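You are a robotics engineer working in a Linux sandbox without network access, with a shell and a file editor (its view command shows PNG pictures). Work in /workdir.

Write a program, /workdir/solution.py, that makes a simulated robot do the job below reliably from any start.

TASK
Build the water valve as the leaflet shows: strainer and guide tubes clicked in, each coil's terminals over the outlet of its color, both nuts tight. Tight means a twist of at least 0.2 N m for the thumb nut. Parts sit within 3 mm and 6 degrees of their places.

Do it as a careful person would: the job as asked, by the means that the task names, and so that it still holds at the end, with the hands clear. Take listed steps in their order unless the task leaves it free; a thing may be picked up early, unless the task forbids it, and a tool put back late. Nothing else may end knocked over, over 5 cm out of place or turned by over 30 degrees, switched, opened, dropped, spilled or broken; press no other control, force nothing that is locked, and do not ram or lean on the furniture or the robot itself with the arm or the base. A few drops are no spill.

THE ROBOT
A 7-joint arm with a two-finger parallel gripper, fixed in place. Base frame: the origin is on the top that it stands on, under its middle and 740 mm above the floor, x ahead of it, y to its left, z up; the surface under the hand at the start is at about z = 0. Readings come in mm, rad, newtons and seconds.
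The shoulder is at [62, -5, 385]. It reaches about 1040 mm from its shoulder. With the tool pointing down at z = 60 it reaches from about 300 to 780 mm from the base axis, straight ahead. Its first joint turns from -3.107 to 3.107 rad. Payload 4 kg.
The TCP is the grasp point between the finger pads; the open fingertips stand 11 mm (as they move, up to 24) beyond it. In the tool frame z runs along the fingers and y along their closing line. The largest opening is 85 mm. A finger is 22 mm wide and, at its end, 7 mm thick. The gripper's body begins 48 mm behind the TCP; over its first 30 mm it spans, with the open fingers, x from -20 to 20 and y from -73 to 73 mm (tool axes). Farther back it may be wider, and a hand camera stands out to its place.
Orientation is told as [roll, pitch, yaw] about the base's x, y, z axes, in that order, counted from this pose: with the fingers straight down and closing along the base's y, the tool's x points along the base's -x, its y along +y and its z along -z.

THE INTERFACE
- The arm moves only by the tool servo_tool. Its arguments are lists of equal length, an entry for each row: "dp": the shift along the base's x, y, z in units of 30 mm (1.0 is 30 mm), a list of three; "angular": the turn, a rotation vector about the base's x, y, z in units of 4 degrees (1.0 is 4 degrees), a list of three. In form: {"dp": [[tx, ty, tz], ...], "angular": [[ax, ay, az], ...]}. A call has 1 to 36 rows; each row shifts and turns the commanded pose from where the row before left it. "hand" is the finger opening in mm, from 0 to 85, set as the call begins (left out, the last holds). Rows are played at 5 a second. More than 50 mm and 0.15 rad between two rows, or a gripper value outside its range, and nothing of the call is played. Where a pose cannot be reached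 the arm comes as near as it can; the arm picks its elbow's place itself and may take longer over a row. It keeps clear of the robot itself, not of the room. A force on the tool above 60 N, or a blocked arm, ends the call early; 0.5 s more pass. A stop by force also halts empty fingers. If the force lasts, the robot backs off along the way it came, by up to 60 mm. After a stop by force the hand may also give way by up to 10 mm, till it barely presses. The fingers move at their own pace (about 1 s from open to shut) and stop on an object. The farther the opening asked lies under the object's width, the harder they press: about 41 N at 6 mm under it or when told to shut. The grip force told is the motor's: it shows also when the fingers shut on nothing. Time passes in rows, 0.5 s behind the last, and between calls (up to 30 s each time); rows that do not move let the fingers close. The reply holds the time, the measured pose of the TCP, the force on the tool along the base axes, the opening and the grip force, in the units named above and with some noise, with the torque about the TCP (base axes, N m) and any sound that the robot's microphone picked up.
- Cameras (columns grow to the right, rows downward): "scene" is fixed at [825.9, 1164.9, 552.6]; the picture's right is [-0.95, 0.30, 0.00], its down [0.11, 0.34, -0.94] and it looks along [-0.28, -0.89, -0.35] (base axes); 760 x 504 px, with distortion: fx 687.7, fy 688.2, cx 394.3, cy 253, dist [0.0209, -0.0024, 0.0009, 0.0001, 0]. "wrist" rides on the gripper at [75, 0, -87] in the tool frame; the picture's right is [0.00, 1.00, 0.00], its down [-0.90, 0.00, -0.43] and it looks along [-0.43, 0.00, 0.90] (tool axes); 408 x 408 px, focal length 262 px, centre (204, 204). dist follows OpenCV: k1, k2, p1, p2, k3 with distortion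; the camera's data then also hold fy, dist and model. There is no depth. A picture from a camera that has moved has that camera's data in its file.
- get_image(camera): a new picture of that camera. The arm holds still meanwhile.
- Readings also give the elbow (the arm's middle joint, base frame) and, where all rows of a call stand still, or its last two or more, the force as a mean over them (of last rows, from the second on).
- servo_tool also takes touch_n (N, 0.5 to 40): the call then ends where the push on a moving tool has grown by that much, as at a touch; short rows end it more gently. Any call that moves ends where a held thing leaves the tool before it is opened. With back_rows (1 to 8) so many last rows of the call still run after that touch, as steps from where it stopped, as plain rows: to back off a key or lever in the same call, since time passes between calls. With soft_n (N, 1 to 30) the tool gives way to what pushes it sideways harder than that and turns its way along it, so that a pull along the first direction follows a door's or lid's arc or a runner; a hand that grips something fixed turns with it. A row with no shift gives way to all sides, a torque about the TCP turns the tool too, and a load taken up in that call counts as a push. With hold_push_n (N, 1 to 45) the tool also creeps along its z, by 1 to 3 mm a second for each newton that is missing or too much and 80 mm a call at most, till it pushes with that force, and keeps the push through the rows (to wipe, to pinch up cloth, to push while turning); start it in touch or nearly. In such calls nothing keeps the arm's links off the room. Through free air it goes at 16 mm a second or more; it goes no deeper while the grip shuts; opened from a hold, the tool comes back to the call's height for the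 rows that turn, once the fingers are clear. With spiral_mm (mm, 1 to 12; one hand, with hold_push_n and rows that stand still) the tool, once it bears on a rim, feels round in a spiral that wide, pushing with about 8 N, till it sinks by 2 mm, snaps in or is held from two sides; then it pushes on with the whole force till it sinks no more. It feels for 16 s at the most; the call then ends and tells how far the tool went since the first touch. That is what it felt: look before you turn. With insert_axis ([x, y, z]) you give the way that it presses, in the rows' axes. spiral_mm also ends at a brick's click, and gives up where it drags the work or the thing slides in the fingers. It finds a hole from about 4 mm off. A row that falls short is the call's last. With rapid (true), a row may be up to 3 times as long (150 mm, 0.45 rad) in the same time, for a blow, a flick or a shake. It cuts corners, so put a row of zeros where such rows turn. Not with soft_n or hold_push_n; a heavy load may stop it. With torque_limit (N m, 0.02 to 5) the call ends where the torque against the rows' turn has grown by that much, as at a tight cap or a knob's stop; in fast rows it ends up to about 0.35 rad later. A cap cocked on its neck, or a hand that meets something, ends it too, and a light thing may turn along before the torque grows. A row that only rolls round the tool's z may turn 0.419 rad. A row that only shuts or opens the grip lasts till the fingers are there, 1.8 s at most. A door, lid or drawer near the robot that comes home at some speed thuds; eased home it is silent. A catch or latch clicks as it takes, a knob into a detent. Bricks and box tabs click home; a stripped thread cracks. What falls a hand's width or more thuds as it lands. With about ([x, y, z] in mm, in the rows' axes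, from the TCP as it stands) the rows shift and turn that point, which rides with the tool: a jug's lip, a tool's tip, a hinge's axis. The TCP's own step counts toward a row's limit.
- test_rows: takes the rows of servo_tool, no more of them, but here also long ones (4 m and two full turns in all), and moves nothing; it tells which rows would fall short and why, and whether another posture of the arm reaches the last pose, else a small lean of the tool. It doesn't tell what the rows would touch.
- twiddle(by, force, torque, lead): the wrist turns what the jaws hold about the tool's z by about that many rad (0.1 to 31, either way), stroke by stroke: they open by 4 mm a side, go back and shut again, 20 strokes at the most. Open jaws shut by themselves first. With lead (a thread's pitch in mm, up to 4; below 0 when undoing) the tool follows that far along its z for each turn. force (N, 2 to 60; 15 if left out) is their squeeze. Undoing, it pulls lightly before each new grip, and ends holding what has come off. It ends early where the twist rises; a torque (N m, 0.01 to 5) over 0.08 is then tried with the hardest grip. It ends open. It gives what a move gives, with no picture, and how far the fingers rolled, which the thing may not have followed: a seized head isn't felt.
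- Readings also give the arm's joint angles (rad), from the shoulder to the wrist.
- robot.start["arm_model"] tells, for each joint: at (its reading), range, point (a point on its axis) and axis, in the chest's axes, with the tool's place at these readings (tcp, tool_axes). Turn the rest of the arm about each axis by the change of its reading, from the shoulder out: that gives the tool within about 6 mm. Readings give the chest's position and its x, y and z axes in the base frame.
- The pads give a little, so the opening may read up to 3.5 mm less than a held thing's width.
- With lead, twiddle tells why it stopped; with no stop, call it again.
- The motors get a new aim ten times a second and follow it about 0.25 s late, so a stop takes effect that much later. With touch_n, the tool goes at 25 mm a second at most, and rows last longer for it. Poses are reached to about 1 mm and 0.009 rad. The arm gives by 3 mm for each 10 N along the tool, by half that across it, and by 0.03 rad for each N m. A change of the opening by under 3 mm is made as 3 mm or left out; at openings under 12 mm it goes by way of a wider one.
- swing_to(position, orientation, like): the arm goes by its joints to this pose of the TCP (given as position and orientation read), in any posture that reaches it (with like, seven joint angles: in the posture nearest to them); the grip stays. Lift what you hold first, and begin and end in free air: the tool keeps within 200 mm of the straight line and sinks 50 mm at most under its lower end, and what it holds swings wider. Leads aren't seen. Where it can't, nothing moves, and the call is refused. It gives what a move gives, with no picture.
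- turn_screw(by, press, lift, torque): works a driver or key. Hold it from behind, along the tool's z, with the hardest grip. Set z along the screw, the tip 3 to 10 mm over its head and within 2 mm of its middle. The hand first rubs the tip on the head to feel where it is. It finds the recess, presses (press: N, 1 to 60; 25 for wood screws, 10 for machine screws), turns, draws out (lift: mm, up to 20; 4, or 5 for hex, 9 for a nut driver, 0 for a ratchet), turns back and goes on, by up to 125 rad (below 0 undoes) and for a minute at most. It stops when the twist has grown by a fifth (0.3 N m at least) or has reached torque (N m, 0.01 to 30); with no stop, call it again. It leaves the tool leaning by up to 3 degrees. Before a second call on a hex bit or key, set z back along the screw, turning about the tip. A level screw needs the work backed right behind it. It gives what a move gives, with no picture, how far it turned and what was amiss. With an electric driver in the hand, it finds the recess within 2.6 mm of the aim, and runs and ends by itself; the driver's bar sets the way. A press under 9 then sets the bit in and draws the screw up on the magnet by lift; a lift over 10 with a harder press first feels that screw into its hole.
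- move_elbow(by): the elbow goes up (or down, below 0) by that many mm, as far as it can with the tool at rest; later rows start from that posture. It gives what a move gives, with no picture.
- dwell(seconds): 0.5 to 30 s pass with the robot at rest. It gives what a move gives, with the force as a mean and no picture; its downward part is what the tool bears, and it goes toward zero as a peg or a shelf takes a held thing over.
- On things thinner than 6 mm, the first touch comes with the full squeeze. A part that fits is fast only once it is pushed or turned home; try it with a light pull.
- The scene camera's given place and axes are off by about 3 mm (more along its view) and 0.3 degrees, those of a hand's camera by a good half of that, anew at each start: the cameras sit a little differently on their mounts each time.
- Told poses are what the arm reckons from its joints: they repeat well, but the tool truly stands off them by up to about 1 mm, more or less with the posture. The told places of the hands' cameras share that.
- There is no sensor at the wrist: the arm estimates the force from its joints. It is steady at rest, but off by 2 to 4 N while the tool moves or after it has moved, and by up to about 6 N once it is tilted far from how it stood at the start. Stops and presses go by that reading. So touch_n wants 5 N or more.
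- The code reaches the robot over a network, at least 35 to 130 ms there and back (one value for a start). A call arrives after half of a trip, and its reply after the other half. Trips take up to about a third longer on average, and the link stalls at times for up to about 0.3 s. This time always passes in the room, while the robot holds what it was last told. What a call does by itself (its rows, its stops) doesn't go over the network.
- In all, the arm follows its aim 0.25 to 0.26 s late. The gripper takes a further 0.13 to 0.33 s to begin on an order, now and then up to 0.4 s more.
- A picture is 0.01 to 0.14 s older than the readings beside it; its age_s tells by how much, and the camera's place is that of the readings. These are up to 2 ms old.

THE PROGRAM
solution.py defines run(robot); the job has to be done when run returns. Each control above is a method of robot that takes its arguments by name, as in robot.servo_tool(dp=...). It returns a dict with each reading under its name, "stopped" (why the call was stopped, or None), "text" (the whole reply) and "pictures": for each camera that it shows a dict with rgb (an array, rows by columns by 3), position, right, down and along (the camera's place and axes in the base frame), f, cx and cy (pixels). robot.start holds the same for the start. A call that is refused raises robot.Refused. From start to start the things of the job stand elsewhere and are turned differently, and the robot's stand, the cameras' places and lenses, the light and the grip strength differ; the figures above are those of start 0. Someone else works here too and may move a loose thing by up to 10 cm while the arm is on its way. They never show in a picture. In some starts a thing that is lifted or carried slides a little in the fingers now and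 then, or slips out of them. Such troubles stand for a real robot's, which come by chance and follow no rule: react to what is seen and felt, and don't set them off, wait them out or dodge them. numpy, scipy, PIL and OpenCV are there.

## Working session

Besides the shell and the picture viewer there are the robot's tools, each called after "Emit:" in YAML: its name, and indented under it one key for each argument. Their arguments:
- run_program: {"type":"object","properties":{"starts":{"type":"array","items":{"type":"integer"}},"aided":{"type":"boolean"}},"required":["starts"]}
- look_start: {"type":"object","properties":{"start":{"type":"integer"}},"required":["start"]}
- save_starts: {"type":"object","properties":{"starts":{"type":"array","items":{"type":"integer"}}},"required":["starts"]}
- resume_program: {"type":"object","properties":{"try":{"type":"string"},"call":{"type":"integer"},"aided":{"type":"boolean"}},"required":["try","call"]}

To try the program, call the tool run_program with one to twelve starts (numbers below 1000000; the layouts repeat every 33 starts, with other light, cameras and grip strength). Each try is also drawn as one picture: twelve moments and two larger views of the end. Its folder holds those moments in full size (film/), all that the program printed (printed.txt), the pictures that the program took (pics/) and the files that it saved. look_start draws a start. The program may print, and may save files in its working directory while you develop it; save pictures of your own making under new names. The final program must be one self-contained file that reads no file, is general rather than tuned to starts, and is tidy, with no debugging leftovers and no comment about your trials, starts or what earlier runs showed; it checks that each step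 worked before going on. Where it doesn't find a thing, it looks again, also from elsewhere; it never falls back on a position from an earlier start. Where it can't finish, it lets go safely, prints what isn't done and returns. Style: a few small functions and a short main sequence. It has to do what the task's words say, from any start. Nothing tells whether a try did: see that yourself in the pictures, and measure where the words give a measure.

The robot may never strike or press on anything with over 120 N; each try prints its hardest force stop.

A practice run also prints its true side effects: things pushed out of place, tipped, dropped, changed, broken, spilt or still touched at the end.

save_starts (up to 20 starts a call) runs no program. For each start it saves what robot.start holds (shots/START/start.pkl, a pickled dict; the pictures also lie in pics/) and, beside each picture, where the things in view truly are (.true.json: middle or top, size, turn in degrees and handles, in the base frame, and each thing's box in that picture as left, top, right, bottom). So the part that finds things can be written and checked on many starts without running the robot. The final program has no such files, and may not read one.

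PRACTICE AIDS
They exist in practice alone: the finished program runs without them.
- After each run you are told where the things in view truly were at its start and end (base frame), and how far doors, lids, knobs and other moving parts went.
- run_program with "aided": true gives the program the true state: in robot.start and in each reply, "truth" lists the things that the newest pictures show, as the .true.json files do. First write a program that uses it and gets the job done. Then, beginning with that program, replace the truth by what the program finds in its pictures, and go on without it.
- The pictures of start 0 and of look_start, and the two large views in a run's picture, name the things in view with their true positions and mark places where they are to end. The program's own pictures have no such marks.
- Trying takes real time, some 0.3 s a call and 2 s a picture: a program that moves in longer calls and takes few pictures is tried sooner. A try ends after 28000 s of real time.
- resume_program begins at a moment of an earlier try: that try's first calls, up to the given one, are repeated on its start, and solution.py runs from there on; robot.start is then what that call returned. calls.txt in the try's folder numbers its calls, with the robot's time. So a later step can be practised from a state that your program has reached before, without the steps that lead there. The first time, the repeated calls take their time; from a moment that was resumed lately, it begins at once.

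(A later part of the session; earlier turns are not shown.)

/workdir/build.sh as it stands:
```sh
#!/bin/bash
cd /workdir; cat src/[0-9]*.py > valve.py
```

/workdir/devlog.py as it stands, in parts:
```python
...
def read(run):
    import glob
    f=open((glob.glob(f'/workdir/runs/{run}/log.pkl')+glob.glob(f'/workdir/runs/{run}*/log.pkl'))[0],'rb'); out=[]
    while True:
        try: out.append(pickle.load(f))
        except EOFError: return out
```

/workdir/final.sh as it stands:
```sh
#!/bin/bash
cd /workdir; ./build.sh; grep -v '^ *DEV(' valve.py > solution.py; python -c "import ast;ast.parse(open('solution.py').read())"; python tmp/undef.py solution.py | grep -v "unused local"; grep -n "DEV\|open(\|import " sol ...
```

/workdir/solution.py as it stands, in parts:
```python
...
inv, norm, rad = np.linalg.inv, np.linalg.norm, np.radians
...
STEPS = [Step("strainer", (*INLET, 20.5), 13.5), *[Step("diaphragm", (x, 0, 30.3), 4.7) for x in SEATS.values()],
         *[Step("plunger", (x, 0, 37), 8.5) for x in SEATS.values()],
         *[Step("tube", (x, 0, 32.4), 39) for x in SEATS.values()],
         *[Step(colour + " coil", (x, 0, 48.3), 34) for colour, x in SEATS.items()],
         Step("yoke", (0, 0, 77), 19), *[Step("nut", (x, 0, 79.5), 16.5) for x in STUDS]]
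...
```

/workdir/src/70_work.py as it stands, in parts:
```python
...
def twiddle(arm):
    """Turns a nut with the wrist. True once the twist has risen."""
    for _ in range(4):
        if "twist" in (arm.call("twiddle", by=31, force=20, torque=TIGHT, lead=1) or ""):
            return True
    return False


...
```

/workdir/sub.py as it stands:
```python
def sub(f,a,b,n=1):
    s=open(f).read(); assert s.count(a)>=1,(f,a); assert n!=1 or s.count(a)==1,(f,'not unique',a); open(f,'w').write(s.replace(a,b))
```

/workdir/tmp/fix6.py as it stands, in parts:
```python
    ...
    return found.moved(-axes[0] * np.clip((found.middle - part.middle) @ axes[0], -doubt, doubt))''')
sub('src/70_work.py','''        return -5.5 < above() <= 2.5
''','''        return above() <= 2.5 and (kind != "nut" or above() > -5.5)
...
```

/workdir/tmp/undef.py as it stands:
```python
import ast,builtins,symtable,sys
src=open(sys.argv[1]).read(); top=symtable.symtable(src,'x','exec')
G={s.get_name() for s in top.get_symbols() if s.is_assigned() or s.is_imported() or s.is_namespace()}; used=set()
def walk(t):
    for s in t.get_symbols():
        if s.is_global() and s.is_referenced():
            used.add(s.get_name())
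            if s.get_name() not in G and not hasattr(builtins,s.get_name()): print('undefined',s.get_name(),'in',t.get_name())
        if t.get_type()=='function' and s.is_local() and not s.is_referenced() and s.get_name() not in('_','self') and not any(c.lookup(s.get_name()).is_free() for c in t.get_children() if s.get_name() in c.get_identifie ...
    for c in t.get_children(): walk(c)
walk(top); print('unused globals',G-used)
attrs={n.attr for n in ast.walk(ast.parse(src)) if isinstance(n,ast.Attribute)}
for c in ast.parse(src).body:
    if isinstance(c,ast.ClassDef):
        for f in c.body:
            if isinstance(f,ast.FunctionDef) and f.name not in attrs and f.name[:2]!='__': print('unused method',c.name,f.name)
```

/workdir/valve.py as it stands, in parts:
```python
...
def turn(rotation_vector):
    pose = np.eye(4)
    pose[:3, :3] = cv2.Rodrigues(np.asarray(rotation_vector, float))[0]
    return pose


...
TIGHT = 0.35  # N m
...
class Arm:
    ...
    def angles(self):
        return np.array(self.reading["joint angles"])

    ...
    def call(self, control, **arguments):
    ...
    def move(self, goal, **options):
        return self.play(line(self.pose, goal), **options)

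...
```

```bash
cd /workdir && cp old/final_032.py solution.py && cat >> solution.py <<'E'


STEPS[:] = [s for s in STEPS if s.kind == "nut"]
COUNT = [0]
_tw = twiddle
def twiddle(arm):
    robot = arm.robot
    def yaw():
        r = robot.get_image(camera="wrist")
        p = np.array(r["position"])
        return [(t["yaw"], t["centre"][2]) for t in r.get("truth", []) if "nut" in t["name"] and norm(np.array(t["centre"][:2]) - p[:2]) < 30]
    def step(deg, **kw):
        return robot.servo_tool(dp=[[0, 0, 0]] * 4, angular=[[0, 0, deg / 4]] + [[0, 0, 0]] * 3, **kw)
    def sound(r):
        return [l for l in r["text"].split("\n") if "crack" in l or "sound" in l]
    for i in range(5):
        r = robot.twiddle(by=31, force=20, torque=0.35, lead=1)
        print(r.get("fingers rolled"), r.get("strokes"), bool(r["stopped"]), yaw(), r["position"][2])
        if r["stopped"]:
            break
    COUNT[0] += 1
    if COUNT[0] == 1:
        step(4); step(4); step(2)
        print("free", [step(-1)["moment"][2] for k in range(10)])
        step(0, hand=0); r = step(0); print("grip", r["finger_force"], r["moment"][2], round(np.degrees(r["orientation"][2]), 1), yaw())
        out = []
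        for k in range(18):
            r = step(-1.0); out.append((r["moment"][2], round(float(np.degrees(r["orientation"][2])), 1), yaw()[0][0])); 
            if sound(r): print(sound(r))
        print(" ".join("%s/%s/%d" % o for o in out))
        step(0, hand=37); r = step(0); print("open", r["moment"][2], yaw())
    for tq in (0.45, 0.6, 1, 5):
        r = robot.twiddle(by=0.6, force=60, torque=tq, lead=1)
        print("tw", tq, r.get("fingers rolled"), r.get("strokes"), bool(r["stopped"]), yaw(), sound(r))
    arm.reading = r
    return True
E
python -c "import ast;ast.parse(open('/workdir/solution.py').read())"; grep -n "STEPS" solution.py
```

```text
327:STEPS = [Step("strainer", (*INLET, 20.5), 13.5), *[Step("diaphragm", (x, 0, 30.3), 4.7) for x in SEATS.values()],
1077:        for step in STEPS:
1692:    steps = [step for step in STEPS if step in bench.built or fell_into(step)]
1835:    return [step for step in STEPS if step not in bench.built or step.kind == "nut" and step not in bench.tight]
1878:    left = open_steps(bench) if bench else STEPS
1882:STEPS[:] = [s for s in STEPS if s.kind == "nut"]
```

Emit:
run_program:
  starts: [40,34,19,63,66]
  aided: true

```text
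start 40: the program ran to its end; ended at 188 s after 49 calls; force stops 0; side effects: none; picture: runs/039_start40/film.png
truly, at the start (base frame, mm): diaphragm middle [577.0, -57.0, 8.0], turned 65.0 degrees; valve plunger middle [551.0, 196.0, 17.0], turned 41.0 degrees; blue coil middle [286.0, 17.0, 14.0], turned -37.0 degrees; diaphragm middle [301.0, 82.0, 8.0], turned 173.0 degrees; valve plunger middle [520.0, -34.0, 17.0], turned 59.0 degrees; green coil middle [151.0, -422.0, 14.0], turned 92.0 degrees; diaphragm middle [471.0, -153.0, 8.0], turned 19.0 degrees; valve plunger middle [612.0, 63.0, 17.0], turned 144.0 degrees; brown coil middle [391.0, -201.0, 14.0], turned 141.0 degrees; coil yoke middle [179.0, -219.0, 7.0], turned 72.0 degrees; guide tube middle [672.0, 208.0, 12.0], turned -119.0 degrees; guide tube middle [674.0, 84.0, 12.0], turned -119.0 degrees; guide tube middle [743.0, 139.0, 12.0], turned 96.0 degrees; thumb nut middle [316.0, -240.0, 9.0], turned -170.0 degrees; thumb nut middle [253.0, -302.0, 9.0], turned 106.0 degrees; inlet strainer middle [340.0, 32.0, 12.0], turned -137.0 degrees
truly, at the end (base frame, mm): diaphragm middle [577.0, -57.0, 8.0], turned 65.0 degrees; valve plunger middle [551.0, 196.0, 17.0], turned 41.0 degrees; blue coil middle [286.0, 17.0, 14.0], turned -37.0 degrees; diaphragm middle [301.0, 82.0, 8.0], turned 173.0 degrees; valve plunger middle [520.0, -34.0, 17.0], turned 59.0 degrees; green coil middle [151.0, -422.0, 14.0], turned 92.0 degrees; diaphragm middle [471.0, -153.0, 8.0], turned 19.0 degrees; valve plunger middle [612.0, 63.0, 17.0], turned 144.0 degrees; brown coil middle [391.0, -201.0, 14.0], turned 141.0 degrees; coil yoke middle [179.0, -219.0, 7.0], turned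 72.0 degrees; guide tube middle [672.0, 208.0, 12.0], turned -119.0 degrees; guide tube middle [674.0, 84.0, 12.0], turned -119.0 degrees; guide tube middle [743.0, 139.0, 12.0], turned 96.0 degrees; thumb nut middle [409.0, -8.0, 91.0], turned -14.0 degrees; thumb nut middle [253.0, -302.0, 9.0], turned 106.0 degrees; inlet strainer middle [340.0, 32.0, 12.0], turned -137.0 degrees
stopping: 'position'
not done: nut, nut

start 34: the program ran to its end; ended at 196 s after 50 calls; force stops 0; side effects: none; picture: runs/039_start34/film.png
truly, at the start (base frame, mm): diaphragm middle [348.0, 2.0, 8.0], turned 50.0 degrees; valve plunger middle [680.0, 40.0, 17.0], turned -8.0 degrees; blue coil middle [234.0, -311.0, 14.0], turned 161.0 degrees; diaphragm middle [405.0, 237.0, 8.0], turned 47.0 degrees; valve plunger middle [377.0, 49.0, 17.0], turned 45.0 degrees; green coil middle [155.0, -405.0, 14.0], turned -57.0 degrees; diaphragm middle [568.0, -72.0, 8.0], turned 43.0 degrees; valve plunger middle [368.0, 89.0, 17.0], turned -108.0 degrees; brown coil middle [184.0, -26.0, 14.0], turned -150.0 degrees; coil yoke middle [53.0, -312.0, 7.0], turned -119.0 degrees; guide tube middle [613.0, 125.0, 12.0], turned -76.0 degrees; guide tube middle [428.0, -140.0, 12.0], turned 68.0 degrees; guide tube middle [692.0, -118.0, 12.0], turned 164.0 degrees; thumb nut middle [382.0, -245.0, 9.0], turned -15.0 degrees; thumb nut middle [290.0, -288.0, 9.0], turned -110.0 degrees; inlet strainer middle [334.0, 197.0, 14.0], turned 135.0 degrees
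truly, at the end (base frame, mm): diaphragm middle [348.0, 2.0, 8.0], turned 50.0 degrees; valve plunger middle [680.0, 40.0, 17.0], turned -8.0 degrees; blue coil middle [234.0, -311.0, 14.0], turned 161.0 degrees; diaphragm middle [405.0, 237.0, 8.0], turned 47.0 degrees; valve plunger middle [377.0, 49.0, 17.0], turned 45.0 degrees; green coil middle [155.0, -405.0, 14.0], turned -57.0 degrees; diaphragm middle [568.0, -72.0, 8.0], turned 43.0 degrees; valve plunger middle [368.0, 89.0, 17.0], turned -108.0 degrees; brown coil middle [184.0, -26.0, 14.0], turned -150.0 degrees; coil yoke middle [53.0, -312.0, 7.0], turned -119.0 degrees; guide tube middle [613.0, 125.0, 12.0], turned -76.0 degrees; guide tube middle [428.0, -140.0, 12.0], turned 68.0 degrees; guide tube middle [692.0, -118.0, 12.0], turned 164.0 degrees; thumb nut middle [339.0, -78.0, 91.0], turned 151.0 degrees; thumb nut middle [290.0, -288.0, 9.0], turned -110.0 degrees; inlet strainer middle [334.0, 197.0, 14.0], turned 135.0 degrees
stopping: 'position'
not done: nut, nut

start 19: the program ran to its end; ended at 227 s after 69 calls; force stops 0; side effects: none; picture: runs/039_start19/film.png
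truly, at the start (base frame, mm): diaphragm middle [468.0, 196.0, 8.0], turned 56.0 degrees; valve plunger middle [376.0, -189.0, 17.0], turned -175.0 degrees; blue coil middle [874.0, -227.0, 14.0], turned 108.0 degrees; diaphragm middle [370.0, 293.0, 8.0], turned 47.0 degrees; valve plunger middle [353.0, -32.0, 5.0], turned 41.0 degrees; green coil middle [765.0, -421.0, 14.0], turned 68.0 degrees; diaphragm middle [575.0, -21.0, 8.0], turned 100.0 degrees; valve plunger middle [386.0, -76.0, 17.0], turned 135.0 degrees; brown coil middle [670.0, -87.0, 14.0], turned 168.0 degrees; coil yoke middle [729.0, -301.0, 7.0], turned 70.0 degrees; guide tube middle [409.0, -137.0, 12.0], turned -77.0 degrees; guide tube middle [425.0, 15.0, 12.0], turned -139.0 degrees; guide tube middle [450.0, 86.0, 12.0], turned -86.0 degrees; thumb nut middle [623.0, -52.0, 9.0], turned -92.0 degrees; thumb nut middle [656.0, -201.0, 9.0], turned 98.0 degrees; inlet strainer middle [361.0, 167.0, 14.0], turned 140.0 degrees
truly, at the end (base frame, mm): diaphragm middle [468.0, 196.0, 8.0], turned 56.0 degrees; valve plunger middle [376.0, -189.0, 17.0], turned -175.0 degrees; blue coil middle [874.0, -227.0, 14.0], turned 108.0 degrees; diaphragm middle [370.0, 293.0, 8.0], turned 47.0 degrees; valve plunger middle [353.0, -32.0, 5.0], turned 41.0 degrees; green coil middle [765.0, -421.0, 14.0], turned 68.0 degrees; diaphragm middle [575.0, -21.0, 8.0], turned 100.0 degrees; valve plunger middle [386.0, -76.0, 17.0], turned 135.0 degrees; brown coil middle [670.0, -87.0, 14.0], turned 168.0 degrees; coil yoke middle [729.0, -301.0, 7.0], turned 70.0 degrees; guide tube middle [409.0, -137.0, 12.0], turned -77.0 degrees; guide tube middle [425.0, 15.0, 12.0], turned -139.0 degrees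; guide tube middle [450.0, 86.0, 12.0], turned -86.0 degrees; thumb nut middle [467.0, -50.0, 92.0], turned 175.0 degrees; thumb nut middle [656.0, -201.0, 9.0], turned 98.0 degrees; inlet strainer middle [361.0, 167.0, 14.0], turned 140.0 degrees
stopping: 'position'
not done: nut, nut

start 63: the program ran to its end; ended at 229 s after 67 calls; force stops 0; side effects: none; picture: runs/039_start63/film.png
truly, at the start (base frame, mm): diaphragm middle [660.0, 249.0, 8.0], turned 25.0 degrees; valve plunger middle [589.0, 226.0, 20.0], turned -42.0 degrees; blue coil middle [406.0, -99.0, 14.0], turned 1.0 degrees; diaphragm middle [730.0, 432.0, 8.0], turned -164.0 degrees; valve plunger middle [640.0, 101.0, 17.0], turned 83.0 degrees; green coil middle [441.0, -19.0, 14.0], turned -159.0 degrees; diaphragm middle [389.0, 186.0, 8.0], turned -82.0 degrees; valve plunger middle [594.0, 358.0, 17.0], turned 14.0 degrees; brown coil middle [386.0, -239.0, 14.0], turned 136.0 degrees; coil yoke middle [338.0, 4.0, 7.0], turned -118.0 degrees; guide tube middle [456.0, 418.0, 12.0], turned 137.0 degrees; guide tube middle [791.0, 554.0, 12.0], turned 143.0 degrees; guide tube middle [575.0, 436.0, 12.0], turned 133.0 degrees; thumb nut middle [349.0, -145.0, 9.0], turned -12.0 degrees; thumb nut middle [602.0, 63.0, 9.0], turned 39.0 degrees; inlet strainer middle [730.0, 228.0, 14.0], turned -165.0 degrees
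truly, at the end (base frame, mm): diaphragm middle [660.0, 249.0, 8.0], turned 25.0 degrees; valve plunger middle [589.0, 226.0, 20.0], turned -42.0 degrees; blue coil middle [406.0, -99.0, 14.0], turned 1.0 degrees; diaphragm middle [730.0, 432.0, 8.0], turned -164.0 degrees; valve plunger middle [640.0, 101.0, 17.0], turned 83.0 degrees; green coil middle [441.0, -19.0, 14.0], turned -159.0 degrees; diaphragm middle [389.0, 186.0, 8.0], turned -82.0 degrees; valve plunger middle [594.0, 358.0, 17.0], turned 14.0 degrees; brown coil middle [386.0, -239.0, 14.0], turned 136.0 degrees; coil yoke middle [338.0, 4.0, 7.0], turned -118.0 degrees; guide tube middle [456.0, 418.0, 12.0], turned 137.0 degrees; guide tube middle [791.0, 554.0, 12.0], turned 143.0 degrees; guide tube middle [575.0, 436.0, 12.0], turned 133.0 degrees; thumb nut middle [349.0, -145.0, 9.0], turned -12.0 degrees; thumb nut middle [586.0, 240.0, 91.0], turned -119.0 degrees; inlet strainer middle [730.0, 228.0, 14.0], turned -165.0 degrees
stopping: 'position'
not done: nut, nut

start 66: the program ran to its end; ended at 216 s after 63 calls; force stops 0; side effects: none; picture: runs/039_start66/film.png
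truly, at the start (base frame, mm): diaphragm middle [486.0, 94.0, 8.0], turned -96.0 degrees; valve plunger middle [392.0, 190.0, 17.0], turned -34.0 degrees; blue coil middle [414.0, -177.0, 14.0], turned 140.0 degrees; diaphragm middle [762.0, 233.0, 8.0], turned 114.0 degrees; valve plunger middle [585.0, 12.0, 17.0], turned -168.0 degrees; green coil middle [262.0, -48.0, 14.0], turned 143.0 degrees; diaphragm middle [342.0, 199.0, 8.0], turned 69.0 degrees; valve plunger middle [593.0, 297.0, 17.0], turned 1.0 degrees; brown coil middle [364.0, -413.0, 14.0], turned -119.0 degrees; coil yoke middle [215.0, -207.0, 7.0], turned 75.0 degrees; guide tube middle [367.0, 119.0, 12.0], turned -122.0 degrees; guide tube middle [734.0, 64.0, 12.0], turned 141.0 degrees; guide tube middle [576.0, 232.0, 12.0], turned -17.0 degrees; thumb nut middle [313.0, -275.0, 9.0], turned -61.0 degrees; thumb nut middle [185.0, -359.0, 9.0], turned 85.0 degrees; inlet strainer middle [309.0, 30.0, 14.0], turned -166.0 degrees
truly, at the end (base frame, mm): diaphragm middle [486.0, 94.0, 8.0], turned -96.0 degrees; valve plunger middle [392.0, 190.0, 17.0], turned -34.0 degrees; blue coil middle [414.0, -177.0, 14.0], turned 140.0 degrees; diaphragm middle [762.0, 233.0, 8.0], turned 114.0 degrees; valve plunger middle [585.0, 12.0, 17.0], turned -168.0 degrees; green coil middle [262.0, -48.0, 14.0], turned 143.0 degrees; diaphragm middle [342.0, 199.0, 8.0], turned 69.0 degrees; valve plunger middle [593.0, 297.0, 17.0], turned 1.0 degrees; brown coil middle [364.0, -413.0, 14.0], turned -119.0 degrees; coil yoke middle [215.0, -207.0, 7.0], turned 75.0 degrees; guide tube middle [367.0, 119.0, 12.0], turned -122.0 degrees; guide tube middle [734.0, 64.0, 12.0], turned 141.0 degrees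; guide tube middle [576.0, 232.0, 12.0], turned -17.0 degrees; thumb nut middle [445.0, 28.0, 91.0], turned 46.0 degrees; thumb nut middle [185.0, -359.0, 9.0], turned 85.0 degrees; inlet strainer middle [309.0, 30.0, 14.0], turned -166.0 degrees
the fingers did not close on the nut
stopping: 'position'
not done: nut, nut
```

```bash
cd /workdir && sed -i 's/        p = np.array(r\["position"\])/        p = arm.pose[:3, 3]/' solution.py && tail -32 solution.py | head -12
```

```text
_tw = twiddle
def twiddle(arm):
    robot = arm.robot
    def yaw():
        r = robot.get_image(camera="wrist")
        p = arm.pose[:3, 3]
        return [(t["yaw"], t["centre"][2]) for t in r.get("truth", []) if "nut" in t["name"] and norm(np.array(t["centre"][:2]) - p[:2]) < 30]
    def step(deg, **kw):
        return robot.servo_tool(dp=[[0, 0, 0]] * 4, angular=[[0, 0, deg / 4]] + [[0, 0, 0]] * 3, **kw)
    def sound(r):
        return [l for l in r["text"].split("\n") if "crack" in l or "sound" in l]
    for i in range(5):
```

Emit:
run_program:
  starts: [40,34,19,66]
  aided: true

```text
start 40: the program ran to its end; ended at 673 s after 147 calls; force stops 0; side effects: none; picture: runs/040_start40/film.png
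truly, at the start (base frame, mm): diaphragm middle [577.0, -57.0, 8.0], turned 65.0 degrees; valve plunger middle [551.0, 196.0, 17.0], turned 41.0 degrees; blue coil middle [286.0, 17.0, 14.0], turned -37.0 degrees; diaphragm middle [301.0, 82.0, 8.0], turned 173.0 degrees; valve plunger middle [520.0, -34.0, 17.0], turned 59.0 degrees; green coil middle [151.0, -422.0, 14.0], turned 92.0 degrees; diaphragm middle [471.0, -153.0, 8.0], turned 19.0 degrees; valve plunger middle [612.0, 63.0, 17.0], turned 144.0 degrees; brown coil middle [391.0, -201.0, 14.0], turned 141.0 degrees; coil yoke middle [179.0, -219.0, 7.0], turned 72.0 degrees; guide tube middle [672.0, 208.0, 12.0], turned -119.0 degrees; guide tube middle [674.0, 84.0, 12.0], turned -119.0 degrees; guide tube middle [743.0, 139.0, 12.0], turned 96.0 degrees; thumb nut middle [316.0, -240.0, 9.0], turned -170.0 degrees; thumb nut middle [253.0, -302.0, 9.0], turned 106.0 degrees; inlet strainer middle [340.0, 32.0, 12.0], turned -137.0 degrees
truly, at the end (base frame, mm): diaphragm middle [577.0, -57.0, 8.0], turned 65.0 degrees; valve plunger middle [551.0, 196.0, 17.0], turned 41.0 degrees; blue coil middle [286.0, 17.0, 14.0], turned -37.0 degrees; diaphragm middle [301.0, 82.0, 8.0], turned 173.0 degrees; valve plunger middle [520.0, -34.0, 17.0], turned 59.0 degrees; green coil middle [151.0, -422.0, 14.0], turned 92.0 degrees; diaphragm middle [471.0, -153.0, 8.0], turned 19.0 degrees; valve plunger middle [612.0, 63.0, 17.0], turned 144.0 degrees; brown coil middle [391.0, -201.0, 14.0], turned 141.0 degrees; coil yoke middle [179.0, -219.0, 7.0], turned 72.0 degrees; guide tube middle [672.0, 208.0, 12.0], turned -119.0 degrees; guide tube middle [674.0, 84.0, 12.0], turned -119.0 degrees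; guide tube middle [743.0, 139.0, 12.0], turned 96.0 degrees; thumb nut middle [409.0, -8.0, 88.0], turned -124.0 degrees; thumb nut middle [291.0, -127.0, 88.0], turned 168.0 degrees; inlet strainer middle [340.0, 32.0, 12.0], turned -137.0 degrees
16.581 6 False [(9.0, 91.0)] 110.3
12.566 5 False [(13.0, 89.0)] 108.2
8.744 5 True [(-122.0, 88.0)] 105.5
free [0.07, 0.04, 0.05, 0.02, 0.01, -0.05, -0.02, -0.03, -0.01, -0.04]
grip 59.7 -0.1 40.9 [(-122.0, 88.0)]
0.21/40.3/-122 0.16/39.3/-123 0.11/38.3/-124 0.29/37.5/-124 0.2/36.5/-124 0.19/35.6/-124 0.17/34.5/-124 0.14/33.3/-124 0.14/32.2/-124 0.11/31.5/-124 0.05/30.2/-124 -0.01/29.3/-124 -0.02/28.2/-124 -0.02/27.1/-124 -0.07/26.1/-124 -0.18/25.1/-124 -0.15/24.0/-124 -0.08/23.1/-124
open -0.11 [(-124.0, 88.0)]
tw 0.45 0.017 2 True [(-124.0, 88.0)] []
tw 0.6 0.017 2 True [(-124.0, 88.0)] []
tw 1 0.593 1 False [(-124.0, 88.0)] []
tw 5 0.593 2 False [(-124.0, 88.0)] []
15.01 6 False [(28.0, 92.0)] 111.7
12.566 5 False [(28.0, 90.0)] 110.0
9.826 6 True [(168.0, 88.0)] 108.9
tw 0.45 0.017 2 True [(168.0, 88.0)] []
tw 0.6 0.0 2 True [(168.0, 88.0)] []
tw 1 0.593 1 False [(168.0, 88.0)] []
tw 5 0.593 1 False [(168.0, 88.0)] []
the valve is built

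start 34: the program ran to its end; ended at 633 s after 141 calls; force stops 0; side effects: none; picture: runs/040_start34/film.png
truly, at the start (base frame, mm): diaphragm middle [348.0, 2.0, 8.0], turned 50.0 degrees; valve plunger middle [680.0, 40.0, 17.0], turned -8.0 degrees; blue coil middle [234.0, -311.0, 14.0], turned 161.0 degrees; diaphragm middle [405.0, 237.0, 8.0], turned 47.0 degrees; valve plunger middle [377.0, 49.0, 17.0], turned 45.0 degrees; green coil middle [155.0, -405.0, 14.0], turned -57.0 degrees; diaphragm middle [568.0, -72.0, 8.0], turned 43.0 degrees; valve plunger middle [368.0, 89.0, 17.0], turned -108.0 degrees; brown coil middle [184.0, -26.0, 14.0], turned -150.0 degrees; coil yoke middle [53.0, -312.0, 7.0], turned -119.0 degrees; guide tube middle [613.0, 125.0, 12.0], turned -76.0 degrees; guide tube middle [428.0, -140.0, 12.0], turned 68.0 degrees; guide tube middle [692.0, -118.0, 12.0], turned 164.0 degrees; thumb nut middle [382.0, -245.0, 9.0], turned -15.0 degrees; thumb nut middle [290.0, -288.0, 9.0], turned -110.0 degrees; inlet strainer middle [334.0, 197.0, 14.0], turned 135.0 degrees
truly, at the end (base frame, mm): diaphragm middle [348.0, 2.0, 8.0], turned 50.0 degrees; valve plunger middle [680.0, 40.0, 17.0], turned -8.0 degrees; blue coil middle [234.0, -311.0, 14.0], turned 161.0 degrees; diaphragm middle [405.0, 237.0, 8.0], turned 47.0 degrees; valve plunger middle [377.0, 49.0, 17.0], turned 45.0 degrees; green coil middle [155.0, -405.0, 14.0], turned -57.0 degrees; diaphragm middle [568.0, -72.0, 8.0], turned 43.0 degrees; valve plunger middle [368.0, 89.0, 17.0], turned -108.0 degrees; brown coil middle [184.0, -26.0, 14.0], turned -150.0 degrees; coil yoke middle [53.0, -312.0, 7.0], turned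 -119.0 degrees; guide tube middle [613.0, 125.0, 12.0], turned -76.0 degrees; guide tube middle [428.0, -140.0, 12.0], turned 68.0 degrees; guide tube middle [692.0, -118.0, 12.0], turned 164.0 degrees; thumb nut middle [339.0, -78.0, 88.0], turned -14.0 degrees; thumb nut middle [220.0, -197.0, 88.0], turned -125.0 degrees; inlet strainer middle [334.0, 197.0, 14.0], turned 135.0 degrees
16.581 6 False [(129.0, 91.0)] 109.9
12.566 5 False [(129.0, 89.0)] 107.0
9.111 5 True [(-14.0, 88.0)] 105.6
free [-0.1, -0.05, -0.07, -0.08, -0.08, -0.15, -0.13, -0.15, -0.17, -0.16]
grip 27.5 -0.15 -16.3 [(-14.0, 88.0)]
0.25/-16.6/-15 0.31/-17.4/-15 0.34/-18.3/-15 0.28/-19.8/-15 0.23/-20.7/-15 0.29/-21.7/-15 0.24/-22.7/-15 0.26/-23.5/-15 0.14/-24.9/-15 0.24/-25.8/-15 0.22/-26.7/-15 0.17/-27.8/-15 0.22/-28.7/-15 0.17/-29.9/-15 0.24/-30.9/-15 0.21/-32.1/-15 0.15/-32.8/-15 0.13/-33.9/-15
open -0.05 [(-14.0, 88.0)]
tw 0.45 0.593 1 False [(-14.0, 88.0)] []
tw 0.6 0.593 1 False [(-14.0, 88.0)] []
tw 1 0.593 2 False [(-14.0, 88.0)] []
tw 5 0.593 1 False [(-14.0, 88.0)] []
17.977 6 False [(-65.0, 91.0)] 108.7
13.265 5 False [(-106.0, 89.0)] 106.9
6.51 5 True [(-125.0, 88.0)] 105.5
tw 0.45 0.593 1 False [(-125.0, 88.0)] []
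tw 0.6 0.593 1 False [(-125.0, 88.0)] []
tw 1 0.593 1 False [(-125.0, 88.0)] []
tw 5 0.593 1 False [(-125.0, 88.0)] []
the valve is built

start 19: the program ran to its end; ended at 654 s after 148 calls; force stops 0; side effects: none; picture: runs/040_start19/film.png
truly, at the start (base frame, mm): diaphragm middle [468.0, 196.0, 8.0], turned 56.0 degrees; valve plunger middle [376.0, -189.0, 17.0], turned -175.0 degrees; blue coil middle [874.0, -227.0, 14.0], turned 108.0 degrees; diaphragm middle [370.0, 293.0, 8.0], turned 47.0 degrees; valve plunger middle [353.0, -32.0, 5.0], turned 41.0 degrees; green coil middle [765.0, -421.0, 14.0], turned 68.0 degrees; diaphragm middle [575.0, -21.0, 8.0], turned 100.0 degrees; valve plunger middle [386.0, -76.0, 17.0], turned 135.0 degrees; brown coil middle [670.0, -87.0, 14.0], turned 168.0 degrees; coil yoke middle [729.0, -301.0, 7.0], turned 70.0 degrees; guide tube middle [409.0, -137.0, 12.0], turned -77.0 degrees; guide tube middle [425.0, 15.0, 12.0], turned -139.0 degrees; guide tube middle [450.0, 86.0, 12.0], turned -86.0 degrees; thumb nut middle [623.0, -52.0, 9.0], turned -92.0 degrees; thumb nut middle [656.0, -201.0, 9.0], turned 98.0 degrees; inlet strainer middle [361.0, 167.0, 14.0], turned 140.0 degrees
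truly, at the end (base frame, mm): diaphragm middle [468.0, 196.0, 8.0], turned 56.0 degrees; valve plunger middle [376.0, -189.0, 17.0], turned -175.0 degrees; blue coil middle [874.0, -227.0, 14.0], turned 108.0 degrees; diaphragm middle [370.0, 293.0, 8.0], turned 47.0 degrees; valve plunger middle [353.0, -32.0, 5.0], turned 41.0 degrees; green coil middle [765.0, -421.0, 14.0], turned 68.0 degrees; diaphragm middle [575.0, -21.0, 8.0], turned 100.0 degrees; valve plunger middle [386.0, -76.0, 17.0], turned 135.0 degrees; brown coil middle [670.0, -87.0, 14.0], turned 168.0 degrees; coil yoke middle [729.0, -301.0, 7.0], turned 70.0 degrees; guide tube middle [409.0, -137.0, 12.0], turned -77.0 degrees; guide tube middle [425.0, 15.0, 12.0], turned -139.0 degrees; guide tube middle [450.0, 86.0, 12.0], turned -86.0 degrees; thumb nut middle [467.0, -50.0, 88.0], turned -94.0 degrees; thumb nut middle [586.0, -169.0, 88.0], turned 98.0 degrees; inlet strainer middle [361.0, 167.0, 14.0], turned 140.0 degrees
16.232 6 False [(65.0, 91.0)] 108.9
15.708 6 False [(-114.0, 89.0)] 105.9
5.969 4 True [(-94.0, 88.0)] 104.9
free [-0.01, -0.06, 0.02, -0.1, -0.05, -0.02, -0.07, -0.08, -0.02, -0.01]
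grip 48.1 0.04 12.6 [(-94.0, 88.0)]
0.36/12.3/-94 0.43/11.6/-94 0.42/10.4/-94 0.48/9.5/-94 0.42/8.5/-94 0.47/7.3/-94 0.4/6.6/-94 0.38/5.2/-94 0.41/4.4/-94 0.42/3.2/-94 0.42/2.3/-94 0.43/1.4/-94 0.38/0.2/-94 0.42/-0.7/-94 0.39/-1.7/-94 0.3/-3.1/-94 0.15/-4.2/-94 0.17/-4.8/-94
open -0.08 [(-94.0, 88.0)]
tw 0.45 0.314 2 True [(-94.0, 88.0)] []
tw 0.6 0.593 1 False [(-94.0, 88.0)] []
tw 1 0.593 2 False [(-94.0, 88.0)] []
tw 5 0.593 1 False [(-94.0, 88.0)] []
17.977 6 False [(149.0, 91.0)] 110.2
16.406 6 False [(-72.0, 89.0)] 107.5
3.351 4 True [(98.0, 88.0)] 105.7
tw 0.45 0.017 2 True [(98.0, 88.0)] []
tw 0.6 0.593 1 False [(98.0, 88.0)] []
tw 1 0.593 1 False [(98.0, 88.0)] []
tw 5 0.593 1 False [(98.0, 88.0)] []
the valve is built

start 66: the program ran to its end; ended at 644 s after 147 calls; force stops 0; side effects: none; picture: runs/040_start66/film.png
truly, at the start (base frame, mm): diaphragm middle [486.0, 94.0, 8.0], turned -96.0 degrees; valve plunger middle [392.0, 190.0, 17.0], turned -34.0 degrees; blue coil middle [414.0, -177.0, 14.0], turned 140.0 degrees; diaphragm middle [762.0, 233.0, 8.0], turned 114.0 degrees; valve plunger middle [585.0, 12.0, 17.0], turned -168.0 degrees; green coil middle [262.0, -48.0, 14.0], turned 143.0 degrees; diaphragm middle [342.0, 199.0, 8.0], turned 69.0 degrees; valve plunger middle [593.0, 297.0, 17.0], turned 1.0 degrees; brown coil middle [364.0, -413.0, 14.0], turned -119.0 degrees; coil yoke middle [215.0, -207.0, 7.0], turned 75.0 degrees; guide tube middle [367.0, 119.0, 12.0], turned -122.0 degrees; guide tube middle [734.0, 64.0, 12.0], turned 141.0 degrees; guide tube middle [576.0, 232.0, 12.0], turned -17.0 degrees; thumb nut middle [313.0, -275.0, 9.0], turned -61.0 degrees; thumb nut middle [185.0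, -359.0, 9.0], turned 85.0 degrees; inlet strainer middle [309.0, 30.0, 14.0], turned -166.0 degrees
truly, at the end (base frame, mm): diaphragm middle [486.0, 94.0, 8.0], turned -96.0 degrees; valve plunger middle [392.0, 190.0, 17.0], turned -34.0 degrees; blue coil middle [414.0, -177.0, 14.0], turned 140.0 degrees; diaphragm middle [762.0, 233.0, 8.0], turned 114.0 degrees; valve plunger middle [585.0, 12.0, 17.0], turned -168.0 degrees; green coil middle [262.0, -48.0, 14.0], turned 143.0 degrees; diaphragm middle [342.0, 199.0, 8.0], turned 69.0 degrees; valve plunger middle [593.0, 297.0, 17.0], turned 1.0 degrees; brown coil middle [364.0, -413.0, 14.0], turned -119.0 degrees; coil yoke middle [215.0, -207.0, 7.0], turned 75.0 degrees; guide tube middle [367.0, 119.0, 12.0], turned -122.0 degrees; guide tube middle [734.0, 64.0, 12.0], turned 141.0 degrees; guide tube middle [576.0, 232.0, 12.0], turned -17.0 degrees; thumb nut middle [445.0, 28.0, 88.0], turned 0.0 degrees; thumb nut middle [326.0, -91.0, 88.0], turned 86.0 degrees; inlet strainer middle [309.0, 30.0, 14.0], turned -166.0 degrees
16.406 6 False [(140.0, 91.0)] 111.2
15.708 6 False [(-40.0, 89.0)] 108.9
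5.603 4 True [(3.0, 88.0)] 108.0
free [-0.14, -0.13, -0.1, 0.04, 0.01, 0.04, 0.06, 0.01, 0.01, 0.07]
grip 43.2 0.06 55.7 [(3.0, 88.0)]
0.34/55.1/2 0.35/54.0/2 0.19/53.0/2 0.08/52.0/2 0.09/51.0/2 0.02/49.9/2 0.05/49.2/2 -0.05/48.0/2 0.01/47.1/2 -0.06/45.7/2 -0.15/44.8/2 -0.12/44.0/2 -0.14/42.7/2 -0.11/41.8/2 -0.12/40.6/2 -0.02/39.9/2 0.06/39.2/2 0.11/38.1/2
open -0.15 [(2.0, 88.0)]
tw 0.45 0.017 2 True [(0.0, 88.0)] []
tw 0.6 0.593 1 False [(0.0, 88.0)] []
tw 1 0.593 2 False [(0.0, 88.0)] []
tw 5 0.593 1 False [(0.0, 88.0)] []
17.279 6 False [(177.0, 91.0)] 110.6
15.708 6 False [(-3.0, 89.0)] 108.9
5.061 4 True [(86.0, 88.0)] 108.1
tw 0.45 0.017 2 True [(86.0, 88.0)] []
tw 0.6 0.593 1 False [(86.0, 88.0)] []
tw 1 0.593 1 False [(86.0, 88.0)] []
tw 5 0.593 1 False [(86.0, 88.0)] []
the valve is built
```

```bash
cd /workdir && python - <<'E'
from sub import sub
sub('src/70_work.py','''    """Turns a nut with the wrist. True once the twist has risen."""
    for _ in range(4):
        if "twist" in (arm.call("twiddle", by=31, force=20, torque=TIGHT, lead=1) or ""):
            return True
    return False
''','''    """Runs a nut down with the wrist, draws it tight and turns the wrist off its stop. True if the twist has risen."""
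    stops = (arm.call("twiddle", by=31, force=force, torque=TIGHT, lead=1) for force in (20, 20, 20, 40, 40, 40))
    risen = any("twist" in (stop or "") for stop in stops)
    if risen:
        arm.call("twiddle", by=0.6, force=60, torque=1.4 * TIGHT, lead=1)
    arm.move(arm.pose @ turn(Z * min(arm.angles[6] + 2, 0)))
    return risen
''')
E
./final.sh; cat runs/034_start1049/printed.txt; wc -l runs/034_start1049/calls.txt; ls runs/034_start1049/pics | wc -l
```

```text
unused globals {'run', 'coil_shape'}
7:import collections
8:import contextlib
9:import copy
10:import functools
11:import heapq
12:import itertools
14:import cv2
15:import numpy as np
16:from scipy.spatial.transform import Rotation
 1881 11952 95035 solution.py
0
the fingers did not close on the diaphragm
the plunger slipped out of the fingers
the plunger is not where it was seen
the plunger is not where it was seen
the plunger is not where it was seen
the plunger is not where it was seen
the plunger is not where it was seen
there is no way to get at the plunger
the plunger is not where it was seen
the plunger is not where it was seen
the plunger is not where it was seen
the plunger is not where it was seen
the tube slipped out of the fingers
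the valve is built
1075 runs/034_start1049/calls.txt
506
```

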